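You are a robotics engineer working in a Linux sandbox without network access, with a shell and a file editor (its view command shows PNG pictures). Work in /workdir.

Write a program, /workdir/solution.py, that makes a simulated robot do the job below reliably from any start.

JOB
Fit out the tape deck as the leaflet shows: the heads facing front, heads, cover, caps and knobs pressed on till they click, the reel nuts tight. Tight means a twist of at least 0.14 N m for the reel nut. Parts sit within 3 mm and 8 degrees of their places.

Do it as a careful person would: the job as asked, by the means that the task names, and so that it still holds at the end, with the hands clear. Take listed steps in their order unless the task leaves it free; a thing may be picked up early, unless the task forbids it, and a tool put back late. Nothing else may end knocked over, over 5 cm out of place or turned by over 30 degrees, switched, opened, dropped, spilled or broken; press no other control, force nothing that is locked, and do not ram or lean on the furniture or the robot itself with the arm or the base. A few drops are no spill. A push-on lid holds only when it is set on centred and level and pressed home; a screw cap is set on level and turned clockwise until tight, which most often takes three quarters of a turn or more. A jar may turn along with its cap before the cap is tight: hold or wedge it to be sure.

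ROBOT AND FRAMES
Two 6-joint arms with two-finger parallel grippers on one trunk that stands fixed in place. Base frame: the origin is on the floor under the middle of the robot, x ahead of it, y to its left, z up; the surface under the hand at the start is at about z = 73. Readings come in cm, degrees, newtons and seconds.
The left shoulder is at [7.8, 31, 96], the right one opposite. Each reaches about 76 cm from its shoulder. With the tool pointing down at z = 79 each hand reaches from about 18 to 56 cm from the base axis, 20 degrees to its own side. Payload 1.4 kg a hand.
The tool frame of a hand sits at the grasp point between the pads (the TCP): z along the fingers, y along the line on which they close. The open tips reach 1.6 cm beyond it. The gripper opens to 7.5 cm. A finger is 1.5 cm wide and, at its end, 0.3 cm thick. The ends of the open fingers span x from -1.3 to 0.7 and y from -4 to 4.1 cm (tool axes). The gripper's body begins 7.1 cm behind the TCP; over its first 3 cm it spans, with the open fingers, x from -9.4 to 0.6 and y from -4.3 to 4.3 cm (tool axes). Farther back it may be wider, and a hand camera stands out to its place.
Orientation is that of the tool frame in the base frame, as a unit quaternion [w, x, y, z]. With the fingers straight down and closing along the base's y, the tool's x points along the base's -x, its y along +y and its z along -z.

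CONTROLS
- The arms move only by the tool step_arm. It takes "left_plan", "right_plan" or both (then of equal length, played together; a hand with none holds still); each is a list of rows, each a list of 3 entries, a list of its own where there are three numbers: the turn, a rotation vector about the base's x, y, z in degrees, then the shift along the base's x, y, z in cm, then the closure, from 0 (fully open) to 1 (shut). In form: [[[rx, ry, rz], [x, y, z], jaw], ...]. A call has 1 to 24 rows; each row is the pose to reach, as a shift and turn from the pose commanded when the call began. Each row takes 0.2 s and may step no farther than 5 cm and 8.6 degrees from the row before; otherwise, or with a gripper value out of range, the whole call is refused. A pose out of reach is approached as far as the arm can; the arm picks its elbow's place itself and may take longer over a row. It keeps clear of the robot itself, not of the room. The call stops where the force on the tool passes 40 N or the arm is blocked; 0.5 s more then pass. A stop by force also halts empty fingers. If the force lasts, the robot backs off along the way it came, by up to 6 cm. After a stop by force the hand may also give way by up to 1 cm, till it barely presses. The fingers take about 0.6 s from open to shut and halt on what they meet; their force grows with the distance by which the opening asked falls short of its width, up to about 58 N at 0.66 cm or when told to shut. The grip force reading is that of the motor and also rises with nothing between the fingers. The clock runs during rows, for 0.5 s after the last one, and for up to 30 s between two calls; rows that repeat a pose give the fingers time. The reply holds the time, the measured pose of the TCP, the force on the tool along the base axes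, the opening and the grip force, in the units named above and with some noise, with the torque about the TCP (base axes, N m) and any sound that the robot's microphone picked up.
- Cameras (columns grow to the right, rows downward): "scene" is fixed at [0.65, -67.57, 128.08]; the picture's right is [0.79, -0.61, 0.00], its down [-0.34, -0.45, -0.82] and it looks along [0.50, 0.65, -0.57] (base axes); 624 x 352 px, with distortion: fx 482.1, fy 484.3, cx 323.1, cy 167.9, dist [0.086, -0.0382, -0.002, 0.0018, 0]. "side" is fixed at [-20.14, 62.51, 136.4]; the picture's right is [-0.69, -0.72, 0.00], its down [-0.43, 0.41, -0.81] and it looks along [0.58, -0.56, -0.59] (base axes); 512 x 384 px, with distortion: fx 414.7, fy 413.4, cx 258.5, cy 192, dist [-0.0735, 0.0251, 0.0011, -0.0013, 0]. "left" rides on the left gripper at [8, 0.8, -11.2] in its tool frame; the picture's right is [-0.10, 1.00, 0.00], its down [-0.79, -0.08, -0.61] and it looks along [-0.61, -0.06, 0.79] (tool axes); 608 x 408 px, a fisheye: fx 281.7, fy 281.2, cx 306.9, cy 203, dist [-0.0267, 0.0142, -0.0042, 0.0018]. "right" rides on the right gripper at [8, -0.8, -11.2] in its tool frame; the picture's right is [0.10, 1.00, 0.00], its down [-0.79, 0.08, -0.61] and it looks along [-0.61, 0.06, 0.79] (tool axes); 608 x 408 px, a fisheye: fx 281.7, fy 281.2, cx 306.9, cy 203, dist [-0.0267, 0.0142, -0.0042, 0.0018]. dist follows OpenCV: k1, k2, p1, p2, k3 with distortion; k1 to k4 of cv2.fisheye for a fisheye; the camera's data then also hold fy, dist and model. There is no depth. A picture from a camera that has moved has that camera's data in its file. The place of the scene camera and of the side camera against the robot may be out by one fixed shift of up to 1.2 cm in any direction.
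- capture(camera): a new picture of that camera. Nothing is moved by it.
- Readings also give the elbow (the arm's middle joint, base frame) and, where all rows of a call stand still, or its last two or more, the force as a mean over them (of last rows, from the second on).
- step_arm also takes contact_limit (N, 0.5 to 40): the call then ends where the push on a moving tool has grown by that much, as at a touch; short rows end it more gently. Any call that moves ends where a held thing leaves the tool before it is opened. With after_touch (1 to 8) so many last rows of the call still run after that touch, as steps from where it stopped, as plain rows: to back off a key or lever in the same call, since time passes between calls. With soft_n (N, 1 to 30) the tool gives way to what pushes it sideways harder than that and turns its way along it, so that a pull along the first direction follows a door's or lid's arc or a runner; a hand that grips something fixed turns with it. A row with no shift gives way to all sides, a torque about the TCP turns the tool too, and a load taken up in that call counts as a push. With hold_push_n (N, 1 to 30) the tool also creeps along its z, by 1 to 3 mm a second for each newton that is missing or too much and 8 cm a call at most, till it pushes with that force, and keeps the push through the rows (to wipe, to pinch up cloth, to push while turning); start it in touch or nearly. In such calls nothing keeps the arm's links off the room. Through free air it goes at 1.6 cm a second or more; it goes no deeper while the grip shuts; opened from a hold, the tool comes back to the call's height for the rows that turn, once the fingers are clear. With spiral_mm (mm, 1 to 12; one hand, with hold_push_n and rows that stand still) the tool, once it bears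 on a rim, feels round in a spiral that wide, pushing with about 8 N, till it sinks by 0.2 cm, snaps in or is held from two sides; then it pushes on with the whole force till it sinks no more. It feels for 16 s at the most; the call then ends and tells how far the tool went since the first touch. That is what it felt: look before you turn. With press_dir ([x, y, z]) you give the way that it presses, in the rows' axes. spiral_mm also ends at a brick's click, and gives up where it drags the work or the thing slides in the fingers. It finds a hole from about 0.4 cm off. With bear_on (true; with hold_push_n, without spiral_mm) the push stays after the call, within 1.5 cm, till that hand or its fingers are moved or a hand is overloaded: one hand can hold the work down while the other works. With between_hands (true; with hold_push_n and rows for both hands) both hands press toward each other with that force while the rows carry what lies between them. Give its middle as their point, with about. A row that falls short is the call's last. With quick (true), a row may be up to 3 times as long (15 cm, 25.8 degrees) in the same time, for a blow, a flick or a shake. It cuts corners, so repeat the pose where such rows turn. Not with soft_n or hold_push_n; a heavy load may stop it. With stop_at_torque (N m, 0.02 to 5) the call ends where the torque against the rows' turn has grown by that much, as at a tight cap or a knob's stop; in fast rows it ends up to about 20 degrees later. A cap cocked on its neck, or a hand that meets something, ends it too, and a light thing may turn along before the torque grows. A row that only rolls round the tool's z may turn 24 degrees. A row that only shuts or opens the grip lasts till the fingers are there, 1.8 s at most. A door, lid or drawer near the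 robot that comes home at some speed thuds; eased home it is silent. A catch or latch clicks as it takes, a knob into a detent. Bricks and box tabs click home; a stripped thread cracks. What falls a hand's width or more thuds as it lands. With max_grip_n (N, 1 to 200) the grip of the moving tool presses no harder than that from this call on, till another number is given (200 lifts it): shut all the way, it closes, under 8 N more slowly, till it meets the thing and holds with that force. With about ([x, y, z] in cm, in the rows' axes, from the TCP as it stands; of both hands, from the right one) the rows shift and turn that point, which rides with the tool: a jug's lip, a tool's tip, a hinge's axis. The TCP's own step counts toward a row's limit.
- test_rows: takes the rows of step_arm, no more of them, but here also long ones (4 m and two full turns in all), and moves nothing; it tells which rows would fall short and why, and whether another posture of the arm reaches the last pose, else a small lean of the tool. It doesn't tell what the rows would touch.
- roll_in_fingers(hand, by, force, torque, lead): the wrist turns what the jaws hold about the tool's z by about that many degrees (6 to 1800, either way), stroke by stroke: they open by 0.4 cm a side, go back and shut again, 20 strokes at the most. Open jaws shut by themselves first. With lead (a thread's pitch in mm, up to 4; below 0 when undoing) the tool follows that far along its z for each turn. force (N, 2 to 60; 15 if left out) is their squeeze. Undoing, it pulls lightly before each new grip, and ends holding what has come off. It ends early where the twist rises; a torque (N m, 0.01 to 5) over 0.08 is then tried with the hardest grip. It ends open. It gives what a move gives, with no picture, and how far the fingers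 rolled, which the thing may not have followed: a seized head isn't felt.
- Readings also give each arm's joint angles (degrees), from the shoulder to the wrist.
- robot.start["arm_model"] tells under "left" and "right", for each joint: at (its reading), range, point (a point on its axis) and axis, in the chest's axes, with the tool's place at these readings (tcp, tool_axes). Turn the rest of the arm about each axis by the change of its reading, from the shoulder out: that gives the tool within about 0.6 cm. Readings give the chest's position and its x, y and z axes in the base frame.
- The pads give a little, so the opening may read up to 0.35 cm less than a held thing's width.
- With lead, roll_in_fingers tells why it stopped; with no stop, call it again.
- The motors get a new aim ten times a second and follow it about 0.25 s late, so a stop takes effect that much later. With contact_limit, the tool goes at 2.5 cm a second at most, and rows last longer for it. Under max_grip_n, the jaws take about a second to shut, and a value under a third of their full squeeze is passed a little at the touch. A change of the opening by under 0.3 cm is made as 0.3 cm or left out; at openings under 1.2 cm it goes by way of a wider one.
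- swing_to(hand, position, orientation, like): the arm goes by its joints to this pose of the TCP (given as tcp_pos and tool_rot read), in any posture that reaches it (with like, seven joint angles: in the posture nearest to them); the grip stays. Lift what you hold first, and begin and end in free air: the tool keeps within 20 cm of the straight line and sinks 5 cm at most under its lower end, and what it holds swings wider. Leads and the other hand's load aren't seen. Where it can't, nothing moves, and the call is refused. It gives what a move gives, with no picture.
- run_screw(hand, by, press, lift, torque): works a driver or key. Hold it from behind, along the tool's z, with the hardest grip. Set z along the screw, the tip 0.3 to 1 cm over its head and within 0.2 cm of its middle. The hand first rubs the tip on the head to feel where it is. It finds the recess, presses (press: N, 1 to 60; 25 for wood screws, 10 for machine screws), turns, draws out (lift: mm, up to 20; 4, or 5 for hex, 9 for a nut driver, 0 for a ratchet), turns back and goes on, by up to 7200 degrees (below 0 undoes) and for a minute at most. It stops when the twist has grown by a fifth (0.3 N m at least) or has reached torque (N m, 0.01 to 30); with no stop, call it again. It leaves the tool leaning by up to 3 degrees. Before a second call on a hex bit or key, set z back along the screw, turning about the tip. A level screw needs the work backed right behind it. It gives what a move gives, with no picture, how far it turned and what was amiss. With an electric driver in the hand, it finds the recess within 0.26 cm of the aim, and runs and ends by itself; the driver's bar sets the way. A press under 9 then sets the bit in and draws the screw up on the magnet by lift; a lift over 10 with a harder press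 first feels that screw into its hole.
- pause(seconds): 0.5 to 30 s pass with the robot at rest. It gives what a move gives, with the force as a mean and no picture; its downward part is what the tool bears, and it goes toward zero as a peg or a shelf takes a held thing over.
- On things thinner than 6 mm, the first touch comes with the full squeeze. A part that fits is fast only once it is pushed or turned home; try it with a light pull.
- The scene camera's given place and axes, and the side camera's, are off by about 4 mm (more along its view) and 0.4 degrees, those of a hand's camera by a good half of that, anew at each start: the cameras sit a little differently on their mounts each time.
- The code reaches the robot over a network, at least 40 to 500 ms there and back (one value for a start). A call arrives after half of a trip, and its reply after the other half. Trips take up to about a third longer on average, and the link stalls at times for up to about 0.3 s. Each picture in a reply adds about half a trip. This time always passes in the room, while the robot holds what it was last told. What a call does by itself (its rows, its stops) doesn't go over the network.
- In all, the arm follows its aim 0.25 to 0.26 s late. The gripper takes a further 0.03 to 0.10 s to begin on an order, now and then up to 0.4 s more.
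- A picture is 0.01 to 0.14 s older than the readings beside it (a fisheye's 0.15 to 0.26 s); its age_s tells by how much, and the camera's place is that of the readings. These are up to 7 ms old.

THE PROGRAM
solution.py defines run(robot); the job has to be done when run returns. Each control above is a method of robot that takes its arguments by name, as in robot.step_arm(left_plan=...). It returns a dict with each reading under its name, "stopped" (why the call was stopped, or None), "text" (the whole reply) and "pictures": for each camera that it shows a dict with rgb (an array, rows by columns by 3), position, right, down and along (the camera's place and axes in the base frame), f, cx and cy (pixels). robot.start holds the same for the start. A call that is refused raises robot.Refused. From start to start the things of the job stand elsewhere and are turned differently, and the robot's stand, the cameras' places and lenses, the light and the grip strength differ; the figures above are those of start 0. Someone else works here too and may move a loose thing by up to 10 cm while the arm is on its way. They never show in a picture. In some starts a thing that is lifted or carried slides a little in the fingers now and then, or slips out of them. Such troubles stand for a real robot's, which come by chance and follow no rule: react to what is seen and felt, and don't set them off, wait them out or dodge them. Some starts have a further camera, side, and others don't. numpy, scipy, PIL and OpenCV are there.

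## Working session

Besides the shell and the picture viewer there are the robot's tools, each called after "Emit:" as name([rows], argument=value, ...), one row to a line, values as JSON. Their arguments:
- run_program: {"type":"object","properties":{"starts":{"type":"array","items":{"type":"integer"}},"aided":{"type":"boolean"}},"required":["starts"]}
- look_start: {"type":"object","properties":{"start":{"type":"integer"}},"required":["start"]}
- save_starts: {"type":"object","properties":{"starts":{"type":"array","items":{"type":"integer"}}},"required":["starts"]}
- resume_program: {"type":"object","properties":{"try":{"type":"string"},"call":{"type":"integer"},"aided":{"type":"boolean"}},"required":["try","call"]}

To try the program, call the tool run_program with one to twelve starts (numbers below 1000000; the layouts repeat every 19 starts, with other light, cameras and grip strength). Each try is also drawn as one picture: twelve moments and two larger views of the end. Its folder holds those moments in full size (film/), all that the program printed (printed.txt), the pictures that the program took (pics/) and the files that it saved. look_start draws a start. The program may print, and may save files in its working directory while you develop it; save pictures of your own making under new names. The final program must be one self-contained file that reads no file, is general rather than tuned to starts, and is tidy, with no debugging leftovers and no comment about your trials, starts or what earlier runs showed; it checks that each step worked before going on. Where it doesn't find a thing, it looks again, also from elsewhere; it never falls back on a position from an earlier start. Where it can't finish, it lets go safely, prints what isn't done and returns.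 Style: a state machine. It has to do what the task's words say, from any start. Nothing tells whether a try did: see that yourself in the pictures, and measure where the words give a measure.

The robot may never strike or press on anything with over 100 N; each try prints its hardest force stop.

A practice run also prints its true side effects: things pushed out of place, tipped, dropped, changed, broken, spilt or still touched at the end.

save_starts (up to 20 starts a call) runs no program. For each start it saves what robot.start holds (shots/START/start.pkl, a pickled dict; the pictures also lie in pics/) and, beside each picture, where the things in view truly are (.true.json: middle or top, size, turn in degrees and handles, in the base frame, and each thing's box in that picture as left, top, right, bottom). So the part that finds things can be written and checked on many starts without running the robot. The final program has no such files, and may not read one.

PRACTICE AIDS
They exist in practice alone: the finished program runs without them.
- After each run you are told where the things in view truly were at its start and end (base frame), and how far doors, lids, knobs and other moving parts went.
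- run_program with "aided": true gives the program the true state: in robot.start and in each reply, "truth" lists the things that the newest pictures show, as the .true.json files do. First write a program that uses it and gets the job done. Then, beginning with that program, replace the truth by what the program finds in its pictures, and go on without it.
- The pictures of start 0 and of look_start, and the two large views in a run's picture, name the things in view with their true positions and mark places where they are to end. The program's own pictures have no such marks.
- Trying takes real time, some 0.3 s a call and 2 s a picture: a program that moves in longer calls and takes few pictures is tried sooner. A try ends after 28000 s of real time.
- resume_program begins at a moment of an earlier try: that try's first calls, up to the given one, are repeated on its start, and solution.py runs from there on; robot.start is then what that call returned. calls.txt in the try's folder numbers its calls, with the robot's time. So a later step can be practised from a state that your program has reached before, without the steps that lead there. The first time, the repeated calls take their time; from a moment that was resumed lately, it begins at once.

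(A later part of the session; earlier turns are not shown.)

```bash
cd /workdir; cat src/f_*.py src/g_*.py
```

```text
# ---------------------------------------------------------------------------------------------- calibration

DEGREE = math.radians(1)
USUAL_LOAD = np.array([0, 10, 5, 1, 0, 0])  # N m on the joints
LEVERS = np.array([1, 1, 1, 20, 20, 20])  # make a camera's shifts and spins comparable


def cross_matrix(v):
    return cross(np.eye(3), v)


class Calibration:
    """Where hand and camera truly are in the world, learnt from pictures of the mat and the deck.

    The errors are the joints' offsets, their give under the arm's weight, and a shift and spin of the arm's foot.
    """

    USUAL = np.r_[np.zeros(6), np.array([0, 0.05, 0.2, 0.3, 0.9, 0]) * DEGREE, np.zeros(6)]
    DOUBT = np.r_[np.array([1.5, 1.5, 1.5, 2, 1.5, 4, 0.01, 0.06, 0.15, 0.3, 0.6, 0.01]) * DEGREE,
                  2, 2, 0.8, DEGREE, DEGREE, 4 * DEGREE]
    SCATTER = np.diag(np.repeat([0.05, 0.1 * DEGREE], 3) ** 2)  # what the errors don't explain of a camera's pose

    def __init__(self, kinematics, mount):
        self.kinematics, self.mount = kinematics, mount
        self.restart(np.eye(4))

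    def restart(self, stand):
        """Forgets all, and takes a rough pose of the base frame in the world."""
        self.stand, self.errors, self.covariance = stand, self.USUAL.copy(), np.diag(self.DOUBT ** 2)
        self.sightings, self.last = [], None

    def base(self):
        return moved(self.stand, self.errors[12:15], self.errors[15:], apply(self.stand, self.kinematics.points[0]))

    def frames(self, q, load=USUAL_LOAD):
        """The tool's pose and the joints' axes in the world."""
        base = self.base()
        tool, points, axes = self.kinematics.forward(q + self.errors[:6] + self.errors[6:12] * load)
        return base @ tool, apply(base, points), axes @ base[:3, :3].T

    def model(self, q, load):
        """The tool's pose, and how the camera's changes with the errors."""
        tool, points, axes = self.frames(q, load)
        eye = apply(tool, self.mount[:3, 3])
        joints = np.vstack([cross(axes, eye - points).T, axes.T])
        foot = np.block([[np.eye(3), cross_matrix(points[0] - eye)], [np.zeros((3, 3)), np.eye(3)]])
        return tool, np.hstack([joints, joints * load, foot])

    def load(self, q):
        return self.kinematics.gravity(*self.kinematics.forward(q))

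    def remainder(self, tool):
        """What the last picture showed beyond the model, as far as it still holds at this pose."""
        if self.last is None:
            return np.zeros(6)
        change = difference(tool, self.last[0])
        return self.last[1] * math.exp(-np.sum(change[:3] ** 2) / 15 ** 2 - np.sum(change[3:] ** 2) / (30 * DEGREE) ** 2)

    def tool(self, reading):
        """The tool's true pose for a pose that the motors tell."""
        q = self.kinematics.solve(reading)[0][0]
        tool = self.model(q, self.load(q))[0]
        return moved(tool, *np.split(self.remainder(tool), 2))

    def joints(self, tools):
        """About the joint angles that the motors tell at these true poses, and the room to their limits."""
        return self.kinematics.solve(inverse(self.base()) @ tools, self.errors[:6] + self.errors[6:12] * USUAL_LOAD)

    def reading(self, tool):
        """The pose that the motors tell when the tool is truly at this one."""
        wanted = moved(tool, *np.split(-self.remainder(tool), 2))
        reading = inverse(self.base()) @ wanted
        for _ in range(3):
            q = self.kinematics.solve(reading)[0][0]
            exact = self.base() @ self.kinematics.forward(q + self.errors[:6] + self.errors[6:12] * self.load(q))[0]
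            reading = self.kinematics.forward(q)[0] @ inverse(exact) @ wanted
        return reading

    def doubt(self, reading):
        """The covariance of the camera's pose."""
        q = self.kinematics.solve(reading)[0][0]
        jacobian = self.model(q, self.load(q))[1]
        return jacobian @ self.covariance @ jacobian.T + self.SCATTER

    def learn(self, reading, camera, information):
        q = self.kinematics.solve(reading)[0][0]
        weight = information @ np.linalg.inv(np.eye(6) + self.SCATTER @ information)
        self.sightings = self.sightings[:8] + self.sightings[8:][-40:] + [(q, self.load(q), camera, weight)]
        for _ in range(3 if len(self.sightings) < 8 else 1):
            total, pull = np.diag(self.DOUBT ** -2), (self.USUAL - self.errors) / self.DOUBT ** 2
            for angles, load, seen, weight in self.sightings:
                tool, jacobian = self.model(angles, load)
                miss = difference(seen, tool @ self.mount)
                trust = 1.0 if len(self.sightings) < 8 else min(1.0, 30 / (miss @ weight @ miss + 1e-9))
                total, pull = total + trust * jacobian.T @ weight @ jacobian, pull + trust * jacobian.T @ weight @ miss
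            self.covariance = np.linalg.inv(total)
            self.errors = self.errors + self.covariance @ pull
        self.correct(reading, camera)

    def correct(self, reading, camera):
        """Notes what the model misses of a camera pose that a picture showed."""
        q = self.kinematics.solve(reading)[0][0]
        tool = self.model(q, self.load(q))[0]
        self.last = tool, difference(camera @ inverse(self.mount), tool)


def fit_mount(view, mount, opening):
    """The camera's pose in the tool's frame, from where the open fingers show, and the share of their edges found."""
    edges, own = finger_edges(opening), view.in_hand()
    own.camera = mount
    shifts = grid(*[spread(-0.4, 0.4, 0.08)] * 3).reshape(-1, 3)
    scores = sum(own.support(part, shifts, 1.0) for part in np.array_split(edges, 12))
    motion = np.r_[-shifts[np.argmax(scores)], 0, 0, 0]
    stiffness = np.diag(np.repeat([0.2, 0.15 * DEGREE], 3) ** -2.0)
    for reach in (3, 2, 1.5, 1.5):
        own.camera = moved(mount, motion[:3], motion[3:])
        normals, weights = own.match(edges, reach)
        misfit, slope = own.misfit(edges[:, :3], normals)
        jacobian = -np.c_[slope, cross(edges[:, :3] - own.eye, slope)]
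        weighted = jacobian.T * weights * robust_weights(misfit, reach / 2) * 0.25
        motion = motion - np.linalg.solve(weighted @ jacobian + stiffness, weighted @ misfit + stiffness @ motion)
    return moved(mount, motion[:3], motion[3:]), np.mean((weights > 0.3) & (abs(misfit) < 0.7))


@dataclass
class Fix:
    """A camera's pose as a picture shows it, with the deck's place on the mat."""
    camera: np.ndarray
    information: np.ndarray
    deck: np.ndarray
    deck_doubt: np.ndarray
    on_mat: np.ndarray  # of the bold marks in sight: how many were found, and how many there are
    on_deck: np.ndarray

    @property
    def found(self):
        return self.on_mat[0] + self.on_deck[0]

    def sound(self):
        return self.found > max(30, 0.45 * self.on_mat[1] + 0.8 * self.on_deck[1]) and self.on_deck[0] > 0.75 * self.on_deck[1] - 15


def locate(view, doubt, things, deck_at, deck_doubt, with_mat=True, start=np.zeros(6)):
    """Fits the camera's pose, from a start beside the expected one, and the deck's x, y and heading to their marks."""
    view, expected = copy.copy(view), view.camera
    marks = placed(deck_at, DECK_MARKS)
    if with_mat:
        facing_away = np.sum((view.eye - MAT_EDGE[:, :3]) * cross(MAT_EDGE[:, 3:6], EZ), axis=1) < -1
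        marks = np.vstack([marks, MAT_RIM, MAT_LINES, MAT_EDGE[facing_away]])
    of_deck = np.arange(len(marks)) < len(DECK_MARKS)
    range_ = length(marks[:, :3] - view.eye)
    keep = (range_ < 55) & (view.eye[2] - marks[:, 2] > 0.1 * range_) & view.shows(marks[:, :3], things, 0.2)
    marks, of_deck, range_ = marks[keep], of_deck[keep], range_[keep]
    bold = marks[:, 9] == 0
    stiffness = np.zeros((9, 9))
    stiffness[:6, :6], stiffness[6:, 6:] = np.linalg.inv(doubt), np.linalg.inv(deck_doubt)
    spread_cm = math.sqrt(np.trace(doubt[:3, :3]) + (np.trace(deck_doubt[:2, :2]) if of_deck.any() else 0))
    reach = np.clip(2.5 * view.focal[0] * (spread_cm / 22 + math.sqrt(np.trace(doubt[3:, 3:]))), 3, 16)
    motion, information, good = np.r_[start, 0, 0, 0], np.zeros((9, 9)), np.zeros(len(marks), bool)
    view.camera = moved(expected, start[:3], start[3:])

    def deck_motion():
        return moved(deck_at, (*motion[6:8], 0), motion[8] * EZ) @ inverse(deck_at)

    for reach in np.r_[np.geomspace(reach, 2, 2 + int(math.log2(reach / 2) * 1.5)), 1.5] if bold.sum() > 10 else ():
        used = np.ones(len(marks), bool) if reach < 5 else bold
        now = np.where(of_deck[:, None], placed(deck_motion(), marks), marks)
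        normals, weights = view.match(now[used], reach)
        for scale in np.geomspace(max(0.5, reach / 2), max(0.5, reach / 6), 4):
            points = np.where(of_deck[:, None], apply(deck_motion(), marks[:, :3]), marks[:, :3])[used]
            misfit, slope = view.misfit(points, normals)
            by_deck = np.c_[slope[:, :2], cross(points - deck_at[:3, 3], slope)[:, 2]] * of_deck[used, None]
            jacobian = np.c_[-slope, -cross(points - view.eye, slope), by_deck]
            weighted = jacobian.T * weights * robust_weights(misfit, scale) * 0.15
            information = weighted @ jacobian
            motion = motion - np.linalg.solve(information + stiffness, weighted @ misfit + stiffness @ motion)
            turned = moved(expected, motion[:3], motion[3:6])
            normals, view.camera = normals @ view.camera[:3, :3] @ turned[:3, :3].T, turned
        good[used] = (weights > 0.3) & (abs(misfit) < 0.6 + 0.025 * view.focal[0] / range_[used])
    shared = information[:6, 6:] @ np.linalg.solve(information[6:, 6:] + stiffness[6:, 6:], information[6:, :6])
    return Fix(view.camera, information[:6, :6] - shared, deck_motion() @ deck_at, np.linalg.inv(information + stiffness)[6:, 6:],
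               *(np.array([(good & bold & of).sum(), (bold & of).sum()]) for of in (~of_deck, of_deck)))


def locate_surely(view, doubt, things, deck_at, deck_doubt):
    """Like locate; while too few marks are found, it tries again with more doubt and from other likely poses."""
    fix = locate(view, doubt, things, deck_at, deck_doubt)
    if fix.on_deck[0] < 0.8 * fix.on_deck[1] - 30:
        deck_doubt = deck_doubt + np.diag([0.15, 0.15, 0.3 * DEGREE]) ** 2
    wider, widest = (4 * doubt + np.diag(size / LEVERS) ** 2 for size in (0.2, 0.8))
    sizes, ways = np.linalg.eigh(wider * np.outer(LEVERS, LEVERS))
    starts = [f * math.sqrt(sizes[k]) * ways[:, k] / LEVERS for k in (5, 4, 3) for f in (0.8, -0.8)]
    for doubt, start in [(wider, np.zeros(6)), (widest, np.zeros(6))] + [(wider, start) for start in starts]:
        if fix.found > 0.6 * fix.on_mat[1] + 0.9 * fix.on_deck[1]:
            break
        other = locate(view, doubt, things, deck_at, deck_doubt, start=start)
        fix = other if other.found > 1.03 * fix.found else fix
    return fix


def find_rectangles(feature, xs, ys, half, band):
    """Poses of rectangles that have much of a feature inside and little just outside, the best ones first."""
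    step = xs[1] - xs[0]
    pad = int((math.hypot(*half) + band) / step) + 2
    feature = np.pad(feature, pad, constant_values=np.nan).astype(np.float32)
    outline = rectangle(-half[0], half[0], -half[1], half[1], 0, 2.0)
    outward = band * cross(outline[:, 3:], EZ)
    inside = grid(spread(1 - half[0], half[0] - 1, 4), spread(1 - half[1], half[1] - 1, 4), (0,)).reshape(-1, 3)

    def at(points, angle):
        cells = np.round(points @ turn(EZ, angle).T / step).astype(int) + pad
        return np.array([feature[i:i + len(xs), j:j + len(ys)] for i, j, _ in cells])

    found = []
    for angle in range(0, 180, 3):
        score = np.nansum(at(outline[:, :3] - outward, angle) - at(outline[:, :3] + outward, angle), axis=0)
        score = cv2.GaussianBlur(score + np.nansum(at(inside, angle) - 0.7, axis=0), (0, 0), 0.7 * band / step)
        i, j = np.unravel_index(np.argmax(score), score.shape)
        found.append((score[i, j], pose((xs[i], ys[j], 0), turn(EZ, angle))))
    return [at for _, at in sorted(found, key=lambda f: -f[0])]


def find_deck(view, doubt):
    """Finds the deck, whose plate is a bright rectangle, in a view whose world is the base frame."""
    xs, ys = np.arange(20, 76, 0.7), np.arange(-45, 45, 0.7)
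    points = grid(xs, ys, (MAT_HEIGHT + PLATE_Z,)).reshape(-1, 3)
    brightness = np.where(view.shows(points, margin=0.5), np.log(sample(view.colour, view.pixels(points)).mean(1) + 8), np.nan)
    bright = np.clip((brightness - np.nanpercentile(brightness, 95) + 0.75) / 0.3, 0, 1).reshape(len(xs), len(ys))
    rectangles = find_rectangles(bright, xs, ys, PLATE, 1.2)[:4]
    for shift, rough, flip in itertools.product([0 * EX, EX, -EX, EY, -EY], rectangles, (0, 180)):
        at = pose((0, 0, MAT_HEIGHT + PLATE_Z)) @ rough @ pose(1.5 * shift, turn(EZ, flip))
        fix = locate(view, doubt, [Thing('deck', DECK, at)], at, 1e-8 * np.eye(3), with_mat=False)
        if fix.on_deck[0] > max(150, 0.85 * fix.on_deck[1]):
            return fix
    return None


def find_mat(view, deck_at):
    """The pose of the mat under the deck, by its pale rim, in a view whose world is the base frame."""
    rim = rectangle(*(np.outer(np.add(MAT_INNER, MAT_OUTER) / 2, (-1, 1)).ravel()), 0, 2.0)
    across = 0.8 * cross(rim[:, 3:], EZ)
    shifts = grid(spread(-3.2, 3.2, 0.25), spread(-2, 2, 0.2), (0,)).reshape(-1, 3) @ turn(EZ, 90)
    red, choices = np.log(view.colour[..., 0] + 8), []
    for angle in spread(-104, -76, 0.4):
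        at = pose(deck_at[:3, 3] - PLATE_Z * EZ, turn(EZ, angle))
        shown = view.shows(apply(at, rim[:, :3]), [Thing('deck', DECK, deck_at)], 0.5)
        inner, middle, outer = (sample(red, view.pixels(apply(at, (rim[:, :3] + k * across)[shown]) + shifts[:, None])) for k in (-1, 0, 1))
        scores = np.clip(middle - np.maximum(inner, outer), -0.1, 0.6).sum(1)
        choices.append((scores.max() - 0.3 * length(shifts[np.argmax(scores)]), pose(shifts[np.argmax(scores)]) @ at))
    return max(choices, key=lambda choice: choice[0])[1]


# ---------------------------------------------------------------------------------------------- the arms

ROW_SHIFT, ROW_TURN, JOINT_STEP, MOST_ROWS = 4.6, 8.0, 12.0, 24
JOINT_STIFFNESS = np.array([300, 300, 300, 48, 48, 20])  # N m per radian


def rows_for(way):
    return max(length(way[:3]) / ROW_SHIFT, length(way[3:]) / DEGREE / ROW_TURN)


def camera_pose(picture):
    return pose(picture['position'], square_axes([picture['right'], picture['down'], picture['along']]))


def hand_axes(direction, tilt):
    """The tool's axes with the fingers closing level and pointing down, but tilted toward a heading."""
    return turn(EZ, direction) @ turn(EY, -tilt) @ np.diag([-1.0, 1.0, -1.0])


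class Arm:
    """One arm with its camera. It takes and gives true poses in the world."""

    def __init__(self, robot, side, bench):
        start = robot.start
        self.robot, self.side, self.bench = robot, side, bench
        self.closure, self.hand_side = 0.0, 1 if side == 'left' else -1
        self.sounds, self.parked = '', False
        self.note(start)
        self.aim = self.reading
        kinematics = Kinematics(start['arm_model'][side], pose(start['chest position'], square_axes(start['chest axes'])))
        self.calibration = Calibration(kinematics, inverse(self.reading) @ camera_pose(start['pictures'][side]))

    def note(self, reply):
        w, x, y, z = reply[f'{self.side}_tool_rot']
        self.reading = pose(reply[f'{self.side}_tcp_pos'], Rotation.from_quat([x, y, z, w]).as_matrix())
        self.opening, self.reply = reply[f'{self.side}_gripper_width'], reply
        self.sounds += str(reply.get('heard') or '')

    @property
    def tool(self):
        return self.calibration.tool(self.reading)

    @property
    def foot(self):
        return apply(self.calibration.base(), self.calibration.kinematics.points[0])

    def felt(self, name):
        """The force or the torque on the tool in the world's axes."""
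        return self.calibration.base()[:3, :3] @ self.reply[f'{self.side}_{name}']

    def pressing(self, tool, point, force):
        """The pose to aim at so that the soft joints push with a force (N) at a point while the tool stays at a pose."""
        _, points, axes = self.calibration.frames(self.calibration.joints(tool)[0][0])
        levers = cross(axes, point - points)
        give = levers @ force / 100 / JOINT_STIFFNESS
        return moved(tool, give @ levers, give @ axes, point)

    def play(self, rows, **options):
        """Plays rows of shifts and rotation vectors (radians) in the base frame."""
        plan = [[np.degrees(row[3:]).round(3).tolist(), row[:3].round(3).tolist(), float(self.closure)] for row in rows]
        self.note(self.robot.step_arm(**{f'{self.side}_plan': plan}, **options))
        return self.reply

    def follow(self, path, origin, **options):
        """Plays a path of readings, in as few calls as may be, as rows that count from an origin."""
        while path:
            rows = np.array([difference(p, origin) for p in path[:MOST_ROWS]])
            jumps = np.nonzero(length(np.diff(rows[:, 3:], axis=0)) > 8.5 * DEGREE)[0]
            count = jumps[0] + 1 if len(jumps) else len(rows)
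            reply = self.play(rows[:count], **options)
            if reply['stopped'] or 'out of reach' in reply['text']:
                self.aim = self.reading
                return False
            self.aim = origin = path[count - 1]
            path = path[count:]
        return True

    def move(self, *tools, pace=1.0, steady=False, **options):
        """Moves in straight lines through true poses.

        The rows count from where the arm reads, which makes up for its lag; if steady, from where it last aimed.
        """
        path = [self.aim if steady else self.reading]
        for reading in map(self.calibration.reading, tools):
            way, last = difference(reading, path[-1]), path[-1]
            count = math.ceil(max(rows_for(way), 0.01) / pace)
            path += [moved(last, *np.split(way * (k + 1) / count, 2)) for k in range(count)]
        return self.follow(path[1:], path[0], **options)

    def swing(self, way):
        """Moves through sets of joint angles with each joint turning evenly between them, so that none meets its end."""
        kinematics = self.calibration.kinematics
        corners = [kinematics.solve(self.reading)[0][0], *way]
        path = []
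        for a, b in zip(corners, corners[1:]):
            fine = [kinematics.forward(a + (b - a) * f)[0] for f in np.linspace(0, 1, 17)]
            least = abs(b - a).max() / 16 / (JOINT_STEP * DEGREE) + 1e-6
            cost = np.cumsum([0] + [max(least, rows_for(difference(q, p))) for p, q in itertools.pairwise(fine)])
            shares = np.interp(np.linspace(0, cost[-1], math.ceil(cost[-1] * 1.03) + 1)[1:], cost, np.linspace(0, 1, 17))
            path += [kinematics.forward(a + (b - a) * f)[0] for f in shares]
        return self.follow(path + path[-1:], self.reading)

    def miss(self, tool, points):
        """How far the worst of some points in the tool's frame is from where a pose of the tool would have it."""
        return np.max(length(apply(self.tool, points) - apply(tool, points)))

    def settle(self, tool, tolerance, tries, points=TIP):
        """Corrects what the soft joints leave over."""
        for _ in range(tries):
            if self.miss(tool, points) > tolerance:
                self.move(tool)

    def set_opening(self, opening):
        """Sets the opening that the fingers take with the next move."""
        self.closure = float(np.clip(1 - opening / FULL_OPENING, 0, 1))

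    def open_to(self, opening, **options):
        self.set_opening(opening)
        self.play([np.zeros(6)], **options)

    def picture(self):
        """A view from where the camera is believed to be."""
        tool = self.tool
        time.sleep(0.2)  # a picture is a little older than the call that takes it
        return View(self.robot.capture(camera=self.side)['pictures'][self.side], tool @ self.calibration.mount, tool, hand_at(self.opening))

    def look(self, more=(), loaded=False):
        """A view, put in its place by the marks on mat and deck if it shows enough of them past the things and some more.

        An arm that presses on something bends, so nothing is learnt about it then.
        """
        bench, calibration = self.bench, self.calibration
        doubt = calibration.doubt(self.reading) + loaded * 4 * calibration.SCATTER
        for _ in range(2):
            view = self.picture()
            fix = locate_surely(view, doubt, bench.things + list(more), bench.deck.pose, bench.deck_doubt)
            view.placed = fix.sound()
            if view.placed or fix.on_mat[1] + fix.on_deck[1] < 60:
                break
        note('   look', self.side, view.placed, fix.on_mat, fix.on_deck, difference(fix.camera @ inverse(calibration.mount) @ pose(TIP), view.tool @ pose(TIP))[:3])  # dev
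        if view.placed:
            view.camera, view.tool = fix.camera, fix.camera @ inverse(calibration.mount)
            bench.deck.pose, bench.deck_doubt = fix.deck, fix.deck_doubt + DECK_DRIFT
            if not loaded:
                calibration.learn(self.reading, fix.camera, fix.information)
        balance(view, bench.things + list(more))
        return view

    def find_bearings(self):
        """Finds the camera's mount, the deck and, for the first arm, the mat, from where the open hand is."""
        bench, calibration = self.bench, self.calibration
        calibration.restart(np.eye(4))
        view = self.picture()
        mount, share = fit_mount(view, calibration.mount, self.opening)
        if share > 0.7:
            calibration.mount, view.camera = mount, view.tool @ mount
        fix = find_deck(view, calibration.doubt(self.reading))
        if fix is None:
            return False
        if bench.deck is None:
            view.camera, view.tool = fix.camera, fix.camera @ inverse(calibration.mount)
            bench.deck = Thing('deck', DECK, inverse(find_mat(view, fix.deck)) @ fix.deck)
        stand = bench.deck.pose @ inverse(fix.deck)
        turned = np.kron(np.eye(2), stand[:3, :3])
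        calibration.restart(stand)
        calibration.learn(self.reading, stand @ fix.camera, turned @ fix.information @ turned.T)
        return True


DECK_DRIFT = np.diag([0.02, 0.02, 0.03 * DEGREE]) ** 2


class Bench:
    """What is known of the things on the table."""

    def __init__(self):
        self.deck, self.deck_doubt = None, np.diag([0.2, 0.2, 0.5 * DEGREE]) ** 2
        self.parts, self.arms = [], []
        self.unseen = []  # where there may be things that aren't known yet

    @property
    def things(self):
        return [self.deck] + self.parts
```

```bash
cd /workdir; cat src/h_*.py
```

```text
# ---------------------------------------------------------------------------------------------- finding the parts

LEANING = unit(np.array([0.53, 0, -1]))  # what points down of a round part that stands on the mat's edge


def floor_heights(points, deck):
    on_deck = (abs(apply(inverse(deck.pose), points)[..., :2]) < DECK.high[:2]).all(-1)
    return np.where(on_deck, PLATE_Z, np.where((abs(points[..., :2]) < MAT_OUTER).all(-1), 0.0, TABLE_Z))


def balance(view, things):
    """Notes in a view what colour the mat has in it, as mat, table and deck show it."""
    points = grid(spread(-48, 48, 2.5), spread(-18, 21, 2.5), (0,)).reshape(-1, 3)
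    points[:, 2] = floor_heights(points, things[0])
    points = points[view.shows(points, things) & (length(points - view.eye) < 45)]
    view.white = np.zeros(3)
    if len(points):
        view.white = np.median(view.tints(points) - [FLOOR_TINTS[z] for z in points[:, 2]], axis=0)


def likeness(tints, colour):
    return np.exp(-0.5 * np.sum(((tints - colour[..., :3]) / colour[..., 3:]) ** 2, axis=-1))


def colour_support(kind, at, views, things):
    """How well the colours in the views are those of a part at this pose (0 to 1)."""
    total, count = 0.0, 3
    for view in views:
        spots = kind.spots[~kind.shape.hides(apply(inverse(at), view.eye), kind.spots[:, :3], -0.03)]
        points = apply(at, spots[:, :3])
        shown = view.shows(points, things)
        total, count = total + likeness(view.tints(points), spots[:, 3:])[shown].sum(), count + shown.sum()
    return total / count


def sight(kind, at, views, things):
    """How surely the views show a part at this pose, by its edges and its colours."""
    edges, colours = max(0.0, support(kind.shape, at, views, things)[0]), colour_support(kind, at, views, things)
    return edges + math.sqrt(edges * colours)


def resting(shape, underside, place, floor, direction=0.0):
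    """The pose of a shape that lies on a floor with its middle over a place."""
    axes = turn(EZ, direction) @ (turn(EX, 180) if underside[2] == 1 else align(underside, -EZ))
    return pose((*(place - axes @ shape.centre)[:2], floor - (shape.skin @ axes[2]).min()), axes)


def likely_poses(kind, place, deck):
    """The poses in which a part may lie about a place, in groups, the likeliest group first."""
    def poses(underside, floor):
        directions = (0,) if kind.round and abs(underside[2]) == 1 else np.arange(0, 360, min(20, 40 / kind.shape.radius))
        return [resting(kind.shape, underside, place, floor, d) for d in directions]

    floors = np.unique(floor_heights(place + circle(0.8, 0, 1)[:, :3], deck))
    if kind.stand:
        yield poses(-EZ, kind.stand_height + kind.shape.low[2])
    for underside in kind.undersides:
        group = [at for floor in floors for at in poses(underside, floor)]
        if kind.round and underside[2] == -1 and abs(max(abs(place[:2]) - MAT_OUTER)) < 2:
            group += [resting(kind.shape, LEANING, place, TABLE_Z, d) for d in range(0, 360, 90)]
        yield group


def search(kind, poses, views, things, reach):
    """The best fit of a part's shape near any of some poses, as its sight and its pose."""
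    shifts = grid(*[spread(-reach, reach, max(0.15, reach / 12))] * 2, (0,)).reshape(-1, 3)
    rough = []
    for at in poses:
        scores = support(kind.shape, at, views[:2], things, shifts, 1.0)
        at = pose(shifts[np.argmax(scores)]) @ at
        rough.append((scores.max() + 0.3 * colour_support(kind, at, views[:2], things), at))
    fits = [refine(kind.shape, at, views, freedom_of([0.3 * EX, 0.3 * EY], [8 * EZ]), things)
            for _, at in sorted(rough, key=first, reverse=True)[:2 if kind.round else 4]]
    return max(((sight(kind, at, views, things), at) for at in fits), key=first)


def best_views(place, radius, views, things):
    """The three views that show the most of a place."""
    points = place + np.vstack([circle(radius, z, radius / 2)[:, :3] for z in (-0.5, 0.3)])
    merits = [(view.shows(points, things).mean() ** 2 / length(place - view.eye), view) for view in views]
    return [view for merit, view in sorted(merits, key=first, reverse=True)[:3] if merit > 0.005]


def fit_at(kind, place, views, things, ways=9):
    """The part of a kind that fits best about a place, in any of the so many likeliest ways to lie."""
    views = best_views(place, kind.shape.high[0], views, things)
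    around = place + circle(kind.shape.radius + 1.5, 0, 1.0)[:, :3]
    near = [t for t in things if any(view.blockers(around, [t]) for view in views)]
    best = 0.0, pose(place)
    for count, poses in zip(range(ways), likely_poses(kind, place, things[0])):
        if not views or best[0] > kind.plain + 0.15:
            break
        score, at = search(kind, poses, views, near, 0.6 + 0.4 * kind.shape.radius)
        best = max(best, (score - 0.04 * (count > 0), at), key=first)
    if best[0] > 0.5:
        at = refine(kind.shape, best[1], views, freedom_of(np.diag([0.3, 0.3, 0.15]), np.diag([5, 5, 5])), near)
        best = max(best, (sight(kind, at, views, near) - 0.06, at), key=first)
    return Thing(kind.name, kind.shape, best[1], kind, best[0])


def overlap(a, b):
    """How deep two things reach into each other."""
    if length(a.centre - b.centre) > a.shape.radius + b.shape.radius:
        return 0.0
    return max(-p.distances(apply(q.pose, np.vstack([q.shape.skin, q.shape.centre]))).min() for p, q in ((a, b), (b, a)))


def clashes(part, things):
    """Whether a part would lie in one of some things, or in the shade under a reel."""
    return any(overlap(part, t) > 0.3 or t.kind is REELS and length((part.centre - t.centre)[:2]) < 6.6 and 1 < (t.centre - part.centre)[2] < 4.5
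               for t in things)


def lacking(kind, things):
    return kind.count - sum(t.kind is kind for t in things)


def surest(parts):
    return sorted(parts, key=operator.attrgetter('sight'), reverse=True)


class Survey:
    """Views of the table, laid onto level grids at the heights where parts show their colours."""

    STEP, HEIGHTS = 0.3, (1.2, 2.4, 4.2)

    def __init__(self, views, things):
        self.views, self.things, self.layers = views, [], []
        places = grid(np.arange(*TABLE_X, self.STEP), np.arange(TABLE_Y[0], 22, self.STEP), (0,))[:, :, 0]
        self.size, places = places.shape[:2], places.reshape(-1, 3)
        for height in self.HEIGHTS:
            points = places + np.outer(floor_heights(places, things[0]) + height, EZ)
            for view in views:
                cells = np.nonzero(length(points - view.eye) < 42)[0]
                cells = cells[view.shows(points[cells], margin=0.3)]
                self.layers.append((height, view, cells, points[cells], view.tints(points[cells]), length(points[cells] - view.eye) ** -2))
        self.places, self.floors = places, floor_heights(places, things[0])
        for thing in things:
            self.add(thing)

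    def add(self, thing):
        """Takes a thing as known: what it covers in the views tells nothing about others."""
        self.things.append(thing)
        for _, view, _, points, _, weights in self.layers:
            near = length(points - thing.centre) < thing.shape.radius + 6
            weights[near] *= ~thing.hides(view.eye, view.eye + (points[near] - view.eye) * (1 if thing.shape is DECK else 1.1), 0.05)

    def likely_places(self, kind):
        """The places that have most of a kind's colour, the best first."""
        size, places = kind.shape.high[:2].mean() / self.STEP, []
        for level in {min(self.HEIGHTS, key=lambda h: abs(z + 0.75 * kind.shape.high[2] - h)) for z in (0, kind.stand_height)}:
            colour, total = np.zeros(len(self.places)), np.full(len(self.places), 2e-4)
            for height, _, cells, _, tints, weights in self.layers:
                if height == level:
                    colour[cells] += weights * np.max([likeness(tints, np.ravel(c)) for c in kind.colours], axis=0)
                    total[cells] += weights
            inner, outer = (cv2.GaussianBlur((colour / total).reshape(self.size), (0, 0), f * size) for f in (0.6, 1.6))
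            blobs = inner - outer
            peaks = ((blobs == cv2.dilate(blobs, np.ones((9, 9)))) & (blobs > 0.03)).ravel()
            places += zip(blobs.ravel()[peaks], self.places[peaks] + np.outer(self.floors[peaks] + level, EZ))
        return [place for _, place in sorted(places, key=first, reverse=True)
                if all(t.distances(place[None])[0] > 0 for t in self.things)]

    def find(self, kinds):
        """Looks for parts of kinds that are alike. Those that show plainly are known from now on; it returns the doubtful ones."""
        places = {kind: self.likely_places(kind)[:45 if kind.round else 10] for kind in kinds if lacking(kind, self.things)}
        fits = [fit_at(kind, place, self.views, self.things, 1) for kind in places for place in places[kind][:kind.count + 5]]

        def go_on(kind, more_places, ways):
            for place in more_places:
                plain = self.plain(fits)
                if lacking(kind, self.things + plain) and all(p.distances(place[None])[0] > 1 for p in plain if p.kind is kind):
                    fits.append(fit_at(kind, place, self.views, self.things, ways))

        for kind, likely in places.items():
            go_on(kind, likely[kind.count + 5:], 1)
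            best = [p.centre for p in surest(fits) if p.kind is kind and all(length((p.centre - q)[:2]) > 1 for q in likely[:kind.count + 3])]
            go_on(kind, likely[:kind.count + 3] + best[:kind.count + 1], 9)
        for part in self.plain(fits):
            for thing in filter(None, (part, stand_under(part))):
                self.add(thing)
        return self.apart([p for p in fits if p.sight > 0.5 * p.kind.plain and lacking(p.kind, self.things)])

    def apart(self, fits):
        """Those fits that clash neither with a better one nor with a known thing, the best first."""
        parts = []
        for part in surest(fits):
            parts += [] if clashes(part, self.things + parts) else [part]
        return parts

    def plain(self, fits):
        parts = []
        for part in self.apart([p for p in fits if p.sight > p.kind.plain]):
            parts += [part] if lacking(part.kind, self.things + parts) else []
        return parts


def stand_under(part):
    """The holder or stand on which a part is, if it is on one."""
    kind = part.kind
    if kind.stand and part.pose[2, 2] > 0.95 and abs(part.pose[2, 3] - kind.stand_height) < 0.35:
        at = pose((*part.pose[:2, 3], 0), turn(EZ, heading(part.pose[:3, 0])))
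        return Thing('stand', kind.stand, at, HOLDERS if kind.stand is HOLDER else None)
    return None


def track(part, views, things, reach=1.0):
    """The pose near a part's known one that the views show, and its sight."""
    shape, (*_, upright) = part.shape, abs(part.pose[2, :3])
    shifts = grid(*[spread(-reach, reach, 0.1)] * 2, (0,)).reshape(-1, 3)
    scores = support(shape, part.pose, views, things, shifts, 1.0) - 0.04 * length(shifts)
    spins = [4 * EZ] * int(upright < 0.99 or not part.kind.round) + [3 * EX, 3 * EY] * int(abs(part.pose[2, :3]).max() < 0.995)
    at = refine(shape, pose(shifts[np.argmax(scores)]) @ part.pose, views, freedom_of(np.diag([0.2, 0.2, 0.06]), spins), things)
    return at, sight(part.kind, at, views, things)


def is_gone(part, view, things):
    """Whether a view shows a part's place well, but not the part."""
    others = [t for t in things if t is not part]
    if length(part.centre - view.eye) > 27 or view.shows(apply(part.pose, part.shape.skin[::3]), others, 0.4).mean() < 0.85:
        return False
    return sight(part.kind, part.pose, [view], others) < 0.3 and track(part, [view], others, 0.5)[1] < 0.42 * part.kind.plain


def tape_on(reel, views):
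    """How much of the ring of windows in a reel's flange shows the colour of tape."""
    ring = apply(reel.pose, np.vstack([circle(radius, 1.2, 0.3)[:, :3] for radius in (3.8, 4.2, 4.6)]))
    return np.mean(np.concatenate([likeness(view.tints(ring[view.shows(ring)]), np.ravel(TAPE)) for view in views] + [[0]]))
```

```bash
cd /workdir; cat src/i_*.py
```

```text
# ---------------------------------------------------------------------------------------------- room to move

# The table and the mat are sunk a little here, since the fingers have to come near them.
ROOM = Thing('room', Shape(blocks=[(*TABLE_X, *TABLE_Y, -5, TABLE_Z - 0.3), (*MAT.blocks[0, :2].ravel(), -5, -0.3),
                                   (-60, -52.0, -4, 40, -5, 90), (-60, -50.5, -4, 4, -5, 90), (-30, 30, 20, 40, -5, 27)], step=50), np.eye(4))
TRUNK = Shape([(5.5, 78, 101, 6, y) for y in (-30, 30)], [(-9, 16, -42, 42, 78, 88)], step=50)  # in the base frame
BULK = Shape(blocks=[(-9.4, 10.2, -4.3, 4.3, -24, -6), (-6.4, 0.7, -4.6, 4.6, -6, 1.5)], step=50)  # of a hand, in its tool's frame
LOWEST_CORNERS = np.array([(0.7, 0, 1.55), (-0.45, 0, 1.55), (-9.4, 0, -6.6), (10.5, 0, -11.1)])


def balls(points, radius):
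    points = np.reshape(points, (-1, 3))
    return np.c_[points, np.full(len(points), radius)]


def finger_balls():
    """Small balls along the faces of a finger whose inner face is at y = 0."""
    parts = []
    for (a, b), step in zip(itertools.pairwise(np.array(FINGER)), (0.35, 0.7, 1.0)):
        for z, far, inner, outer in a + np.outer(spread(0, 1, step / (a[0] - b[0])), b - a):
            parts.append(balls(grid(spread(far, FINGER_NEAR, step), (inner, outer), (z,)), 0.25 * (step - 0.35)))
    return np.vstack(parts)


FINGER_BALLS = finger_balls()
PALM_BALLS = np.vstack([balls(grid(spread(-8.7, 0, 1.25), spread(-3.6, 3.6, 1.2), (-7.2, -8.4, -9.6)), 0.9),
                        balls(grid(spread(-2, 7.5, 1.0), (-0.6, 0.6), (-12.6,)), 1.0),
                        balls(grid((8.0, 9.5), (-1.3, 0, 1.3), (-12.1, -13.0)), 1.0), balls(grid((-4.4,), (0,), (-12, -14.5, -17)), 3.4)])


def arm_balls(arm, q, opening):
    """Balls that fill the hand and the forearm at some joint angles, as rows of a place in the world and a radius."""
    tool, points, _ = arm.calibration.frames(q)
    finger = FINGER_BALLS + (0, opening / 2, 0, 0)
    hand, wrist = np.vstack([finger, finger * (1, -1, 1, 1), PALM_BALLS]), apply(tool, (-4.4, 0, -16.6))
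    return np.vstack([np.c_[apply(tool, hand[:, :3]), hand[:, 3]], balls(wrist + 5.5 * unit(points[4] - wrist), 3.8),
                      balls(points[3], 4.5), balls(np.linspace(points[2], points[3], 6), 3.5)])


def clearance(filling, things, most=2.0):
    """The gap between a set of balls and the nearest of the things, up to a most."""
    for thing in things:
        near = filling[length(filling[:, :3] - thing.centre) < thing.shape.radius + filling[:, 3] + most]
        if len(near):
            most = min(most, (thing.distances(near[:, :3]) - near[:, 3]).min())
    return most


def obstacles(arm, *but):
    return [t for t in arm.bench.things + arm.bench.unseen if t not in but] + [ROOM, Thing('trunk', TRUNK, arm.calibration.base())]


def other_hand(arm, lift=0.0):
    return [Thing('hand', BULK, pose(lift * EZ) @ other.tool) for other in arm.bench.arms if other is not arm]


def strain(arm, tools):
    """How awkward each of an array of tool poses is for an arm; infinite where it can't take it."""
    q, room = arm.calibration.joints(tools)
    wrist = np.degrees(q[:, 4:] - arm.calibration.kinematics.limits[4:].mean(1)) / (75, 130)
    return np.where(room > 1.5, np.interp(room, (1.5, 4, 10), (2.5, 0.7, 0)) + 0.7 * length(wrist) ** 2, np.inf)


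def way_to(arm, tool, load=None):
    """Joint angles through which the arm gets to a tool pose clear of all things, as low as may be, or None.

    The load is what the hand holds, as a thing whose pose is given in the tool's frame.
    """
    things, opening = obstacles(arm) + other_hand(arm), max(arm.opening, (1 - arm.closure) * FULL_OPENING)
    kinematics = arm.calibration.kinematics

    def gap(q):
        carried = [balls(apply(arm.calibration.frames(q)[0] @ load.pose, load.shape.skin), 0)] if load else []
        return clearance(np.vstack([arm_balls(arm, q, opening), *carried]), things)

    def raised(q, height):
        at, points, axes = kinematics.forward(q)
        slope = cross(axes[1], at[:3, 3] - points[1])[2]
        return np.clip(q + np.eye(6)[1] * height / slope, *(kinematics.limits + (DEGREE, -DEGREE)).T)

    start, goal = kinematics.solve([arm.reading, arm.calibration.reading(tool)])[0]
    home = arm.calibration.joints(arm.calibration.base() @ pose((36, 22 * arm.hand_side, 103), hand_axes(0, 10)))[0][0]
    ways = [[]] + [[raised(start, a), raised(goal, b)] for a, b in ((4, 4), (9, 1), (1, 9), (9, 9), (15, 15))]
    ways += [[raised(start, height), home, raised(goal, height)] for height in (0, 6, 12)]
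    ends = [(kinematics.forward(q)[0], gap(q)) for q in (start, goal)]
    for way in ways:
        corners = [start, *way, goal]
        steps = [q for a, b in itertools.pairwise(corners) for q in np.linspace(a, b, 2 + int(abs(b - a).max() / (3.5 * DEGREE)))[1:]]
        if all(gap(q) > min([1.5] + [0.8 * free - 0.1 + 0.15 * length(difference(kinematics.forward(q)[0], at) * LEVERS) for at, free in ends])
               for q in steps):
            return corners[1:]
    return None


def easiest(arm, tools, costs, opening, gap, things):
    """Those of an array of tool poses that an arm can take with a gap to the things, the cheapest first."""
    costs = costs + strain(arm, tools)
    for k in np.argsort(costs)[:200]:
        if np.isfinite(costs[k]) and clearance(arm_balls(arm, arm.calibration.joints(tools[k])[0][0], opening), things) > gap:
            yield tools[k]


def viewpoint(arm, place, distance, unlike=(), screens=()):
    """A tool pose from which the arm's camera sees a place past some screens, and otherwise than from some eye points, or None."""
    tools, costs, eye = [], [], arm.calibration.mount[:3, 3]
    for swivel, tilt, lean in itertools.product(range(-80, 81, 20), range(-30, 41, 10), (-25, 0, 25)):
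        axes = hand_axes(heading(place - arm.foot) + swivel, tilt) @ turn(EX, lean)
        back = axes @ unit(np.array([0.33, 0, -1]))
        cost = ((angle_between(back, EZ) - 20) / 18) ** 2 + abs(lean) / 50
        cost += sum(4 * math.exp(-(angle_between(back, other - place) / 22) ** 2) for other in unlike)
        for farther in (0, 3, 6, 10, 15):
            tools.append(pose(place + (distance + farther) * back - axes @ eye, axes))
            costs.append(cost + 0.22 * farther)
    around = place + circle(0.9, 0, 1)[::3, :3]
    clear = easiest(arm, np.array(tools), costs, FULL_OPENING, 1.6, obstacles(arm) + (other_hand(arm) + other_hand(arm, 4.0)) * bool(screens))
    return next((tool for tool in clear if not any(t.hides(apply(tool, eye), around, 0.1).any() for t in screens)), None)


# ---------------------------------------------------------------------------------------------- planning grasps

PLAY = 0.8  # by how much the fingers open wider than a part, at the least
RISE = 3.5  # how far hand and part move away from a place before they travel
BITES = [((0.1, 0, 1.05), 0.0), ((0.35, 0, 1.25), 0.15), ((0.1, 0, 1.5), 0.5), ((0.0, 0, 1.8), 1.3)]  # a part's middle in the tool's frame, and its cost


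@dataclass
class Grasp:
    tool: np.ndarray  # in the part's frame
    width: float
    cost: float


def pinches(middle, closing, width, angles, cost=0.0):
    """Grasps that close along an axis through a point, from directions round that axis."""
    start = -EZ if closing[2] == 0 else EX
    axes = [turn(closing, angle) @ np.c_[cross(closing, start), closing, start] for angle in angles]
    return [Grasp(pose(middle - r @ bite, r), width, cost + extra) for r in axes for bite, extra in BITES]


@functools.cache
def grasps_of(kind):
    shape, all_round = kind.shape, range(0, 360, 10)
    if shape is REEL:
        return [Grasp(pose((-5.6, 0, 0.6), np.c_[side * EY, side * EZ, EX]), 1.2, 0.0) for side in (-1, 1)]
    if shape is HEAD:
        sides = [((0, 0, 0.95), EX, 1.96, 0.0), ((0, -0.2, 0.98), EY, 1.97, 0.4), ((0, 0, 0.655), EZ, 2.61, 1.0)]
        return [g for middle, axis, width, cost in sides for sign in (-1, 1) for g in pinches(middle, sign * axis, width, all_round, cost)]
    if shape is COVER:
        return [g for sign in (-1, 1) for g in pinches((0, 0, 2.1), sign * EY, 3.18, all_round)]
    radius = shape.high[0]
    ends = [z for r, z0, z1, _, _ in shape.drums if r > radius - 0.05 for z in (z0, z1)]
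    return pinches((0, 0, (min(ends) + max(ends)) / 2), EY, 2 * radius, all_round)


@dataclass
class Site:
    """A place where a part is or may be put, with the poses that are as good as one another there."""
    part: Thing
    rise: float = 0.0  # how far it has to go straight up to come free
    seat: 'Seat' = None
    tilts: tuple = (0,)  # of a reel
    drops: tuple = (0,)  # from how far above it may be let slide into place

    def __post_init__(self):
        kind, at = self.part.kind, self.part.pose
        spins = np.arange(0, 360, 5 if kind is REELS else 15) if kind.round else (0,)
        flips = (0, 180) if kind.reversible and not self.seat and kind is not REELS else (0,)
        choices = list(itertools.product(spins, flips, self.tilts, self.drops))
        self.poses = np.array([at @ pose(drop * EZ, turn(EZ, spin)) @ moved(np.eye(4), spin=flip * DEGREE * EX, about=kind.shape.centre)
                               @ moved(np.eye(4), spin=tilt * DEGREE * EY, about=(0, 0, 0.6) if self.seat else (-2.4, 0, 0))
                               for spin, flip, tilt, drop in choices])
        self.costs = np.array([(tilt / 9) ** 2 * (4 if self.seat else 1) + 0.5 * drop for _, _, tilt, drop in choices])
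        self.floor = at[2, 3] if at[2, 2] > 0.99 and self.rise else apply(at, kind.shape.skin)[:, 2].min()


@dataclass
class Stop:
    """How a hand stands at a site, and by which shifts it comes and goes there, empty and loaded."""
    site: Site
    pose: np.ndarray  # the part's
    tool: np.ndarray
    opening: float
    empty_way: list
    loaded_way: list
    cost: float


@dataclass
class Leg:
    """One carry of a part."""
    arm: Arm
    grasp: Grasp
    start: Stop
    end: Stop


def rough_costs(arm, site, grasps):
    """What each pose of a site (rows) with each grasp (columns) costs, but for the things around."""
    tools = site.poses[:, None] @ np.array([g.tool for g in grasps])
    costs, tools = np.full(tools.shape[:2], np.inf), tools.reshape(-1, 4, 4)
    if site.part.kind is REELS:
        extra = np.zeros(len(tools))
    else:
        heights = (tools[:, 2, :3] @ LOWEST_CORNERS.T + tools[:, 2, 3:]) - site.floor
        tilts = np.degrees(np.arctan2(-tools[:, 2, 0], -tools[:, 2, 2]))
        extra = np.interp(heights[:, :2].min(1), (0.15, 0.35), (0.8, 0)) + 3 * abs(tools[:, 2, 1]) + ((tilts - 12) / 50) ** 2
        extra[(heights[:, :2].min(1) < 0.15) | (heights.min(1) < (-2.5 if site.seat else 0)) | (abs(tools[:, 2, 1]) > 0.2)] = np.inf
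    fit = np.isfinite(extra)
    if fit.any():
        costs.ravel()[fit] = extra[fit] + np.maximum(strain(arm, tools[fit]), 0.6 * strain(arm, pose(max(RISE, site.rise + 1) * EZ) @ tools[fit]))
    return costs + site.costs[:, None]


def tightness(gap):
    return np.interp(gap, (-0.2, 0.1, 0.3, 0.6), (7, 2, 0.6, 0), left=np.inf)


def stop_at(arm, site, at, grasp, part):
    """Works out the room that a hand has at a site where it holds the part at a pose, and its ways there."""
    tool, things = at @ grasp.tool, obstacles(arm, part)
    q, own = arm.calibration.joints(tool)[0][0], Thing(part.name, part.shape, at)
    empty, loaded = arm_balls(arm, q, grasp.width + PLAY), np.vstack([arm_balls(arm, q, grasp.width), balls(apply(at, part.shape.skin), 0)])
    gap = clearance(empty, things)
    if gap < -0.2:
        return Stop(site, at, tool, 0, [], [], np.inf)
    things = [t for t in things if clearance(loaded, [t], 9) < 9]

    def best(ways, filling, own):
        rated = []
        for way in ways:
            shifts = [s for a, b in itertools.pairwise([0 * EZ, *way]) for s in np.linspace(a, b, 4)[1:] if length(s) > 0.9]
            gaps = [min(clearance(filling + (*s, 0), things, 0.6), clearance(filling + (*s, 0), own, 0.4) + 0.25) for s in shifts]
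            cost = tightness(min(gaps)) + 0.3 * bool(rated)
            rated.append((cost, way))
            if cost < 0.7:
                break
        return min(rated, key=first)

    slants = [[RISE * (EZ + 0.4 * side)] for side in (0 * EX, EX, -EX, -EY, EY)]
    back = unit(tool[:3, 2] * (-1, -1, 0))
    empty_ways = [[3 * back, 3 * back + RISE * EZ], [3 * back + EZ]] if part.kind is REELS else [slants[0], [RISE * unit(EZ - 2 * tool[:3, 2])], *slants[1:]]
    empty_cost, empty_way = best(empty_ways, empty, [own] * (part.kind is not REELS))
    if site.rise:
        loaded_cost, loaded_way = 0, [max(RISE * (site.seat is None), site.rise + 1) * EZ]
    else:
        loaded_cost, loaded_way = best(slants, loaded, [])
    wider = max(more for more in (0, 0.4, 0.8) if clearance(arm_balls(arm, q, grasp.width + PLAY + more), things) > min(gap, 0.5) - 0.01)
    opening = grasp.width + PLAY + wider + 1.2 * (part.kind is REELS and not site.seat)
    return Stop(site, at, tool, min(opening, FULL_OPENING), empty_way, loaded_way, max(tightness(gap), empty_cost, loaded_cost) + 0.3 * (0.8 - wider))


def route(arms, part, sites, shunned):
    """The cheapest carries from the first site to the second, by way of any of the others, and their cost.

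    Tool poses like the shunned ones, which have failed before, cost more.
    """
    grasps, stops = grasps_of(part.kind), {}
    costs = [np.array([rough_costs(arm, site, grasps) + 0.25 for arm in arms]) for site in sites]
    for site, cost in zip(sites[:2], costs):
        tools = site.poses[:, None] @ np.array([g.tool for g in grasps])
        for tool in shunned:
            cost += 1.5 * np.exp(-np.sum((tools - tool)[..., :3, :] ** 2 * (4, 4, 4, 0.1), axis=(2, 3)))
    least, own = np.array([c.min(1) for c in costs]), np.array([g.cost for g in grasps]) + 2.5
    for _ in range(500):
        to_go = np.where(np.arange(len(sites)) == 1, 0, np.inf)
        for _ in range(3 if len(sites) > 2 else 1):
            arrivals = least + to_go[:, None, None]
            departures = least + arrivals.min(0) + own
            to_go = np.minimum(to_go, departures.min((1, 2)))
        if not np.isfinite(to_go[0]):
            break
        keys, here = [], 0
        while here != 1 and len(keys) < 8:
            a, g = np.unravel_index(np.argmin(departures[here]), least.shape[1:])
            there = np.argmin(arrivals[:, a, g])
            keys, here = keys + [(s, a, np.argmin(costs[s][a, :, g]), g) for s in (here, there)], there
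        if here == 1 and all(key in stops for key in keys):
            return [Leg(arms[k[1]], grasps[k[3]], stops[k], stops[end]) for k, end in zip(keys[::2], keys[1::2])], to_go[0]
        for s, a, v, g in set(keys) - set(stops):
            stop = stops[s, a, v, g] = stop_at(arms[a], sites[s], sites[s].poses[v], grasps[g], part)
            costs[s][a, v, g] += stop.cost - 0.25
            least[s, a, g] = costs[s][a, :, g].min()
    return None, np.inf


def free_sites(bench, part):
    """Sites on the mat and on the deck's plate where a part can be put down to be taken anew."""
    kind, size = part.kind, min(part.shape.high[:2])
    places = grid(spread(-40, 40, 1), spread(-12, 12, 1), (0,)).reshape(-1, 3)
    places[:, 2] = floor_heights(places, bench.deck)
    things = [t for t in bench.things if t is not part]
    rims = abs(abs(apply(inverse(bench.deck.pose), places)[:, :2]) - DECK.high[:2])
    free = np.min([t.distances(places + 1.3 * EZ) if t is not bench.deck else POSTS_ONLY.distances(apply(inverse(t.pose), places + 1.3 * EZ))
                   for t in things], axis=0)
    free = np.minimum(free, np.where(places[:, 2] > 0, rims.min(1) + 1.5, bench.deck.distances(places)))
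    spots = []
    for k in np.argsort(-free):
        if free[k] > size + 2 and len(spots) < 12 and all(length(places[k] - other) > 6 for other in spots):
            spots.append(places[k])
    undersides = {HEAD: (EX, -EX, EY), COVER: (-EZ, EY)}.get(part.shape, (-EZ,) + (EX,) * int(part.pose[2, 2] < -0.5 and not kind.reversible))
    sites = []
    for spot, underside in itertools.product(spots, undersides):
        for direction in (0,) if kind.round and underside[2] else range(0, 360, 30):
            lying = Thing(part.name, part.shape, resting(part.shape, underside, spot, spot[2], direction), kind)
            skin = apply(lying.pose, part.shape.skin)
            if (floor_heights(skin, bench.deck) == spot[2]).all() and clearance(balls(skin + 1.5 * EZ, 0), things) > 1:
                sites.append(Site(lying))
    return sites


def site_of(part):
    """The site where a loose part is."""
    return Site(part, rise=1.0 * bool(stand_under(part)), tilts=(2, 5, 8, 11, 14) if part.kind is REELS else (0,))


def plan(bench, part, start, goal, shunned):
    """The carries that take a part from one site to another, or None."""
    legs, cost = route(bench.arms, part, [start, goal], shunned)
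    if cost > 7 and part.kind is not REELS:
        legs, cost = min((legs, cost), route(bench.arms, part, [start, goal, *free_sites(bench, part)], shunned), key=lambda found: found[1])
    note('plan', part.name, round(cost, 1), [(l.arm.side, l.grasp.width, describe(l.start), describe(l.end)) for l in legs or []])  # dev
    return legs


# ---------------------------------------------------------------------------------------------- the leaflet

@dataclass(eq=False)
class Seat:
    """Where a part belongs on the deck."""
    name: str
    kind: Kind
    place: tuple  # x, y and z in the deck's frame
    entry: float  # how far above that the part meets its post or slot
    clicks: bool = False
    done: bool = False

    def pose(self, bench):
        return bench.deck.pose @ pose(self.place)

    def site(self, bench):
        options = dict(tilts=(0, 2, 4), drops=(0.2, 0.7, 1.2)) if self.kind is REELS else {}
        return Site(Thing(self.name, self.kind.shape, self.pose(bench), self.kind), self.entry, self, **options)


def leaflet():
    """The steps in their order; within a step the order is free."""
    sides, roller_posts = ('left', 'right'), {'pinch': PINCH_POST, 'left guide': GUIDE_POSTS[0], 'right guide': GUIDE_POSTS[1]}
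    return [[Seat(kind.name, kind, (*slot, 0.8), 0.65, True) for kind, slot in zip(HEADS, SLOTS)],
            [Seat('capstan sleeve', SLEEVES, (*CAPSTAN, 0.4), 1.8)],
            [Seat(f'{name} roller', PINCH_ROLLERS if name == 'pinch' else GUIDE_ROLLERS, (*post, 0.3 if name == 'pinch' else 0.4), 2.8)
             for name, post in roller_posts.items()],
            [Seat(f'cap of the {name} roller', CAPS, (*post, 2.05), 1.15, True) for name, post in roller_posts.items()],
            [Seat('head cover', COVERS, (*SLOTS[1], 0), 1.8, True)],
            [Seat(f'knob {k + 1}', KNOBS, (*post, 0.4), 1.1, True) for k, post in enumerate(KNOB_POSTS)],
            [Seat(f'{side} reel table', REEL_TABLES, (*at, 0.3), 4.4) for side, at in zip(sides, SPINDLES)],
            [Seat(f'{name} reel', REELS, (*at, 1.9), 2.8) for name, at in zip(('full', 'empty'), SPINDLES)],
            [Seat(f'{side} reel nut', NUTS, (*at, 3.1), 1.6) for side, at in zip(sides, SPINDLES)]]
```

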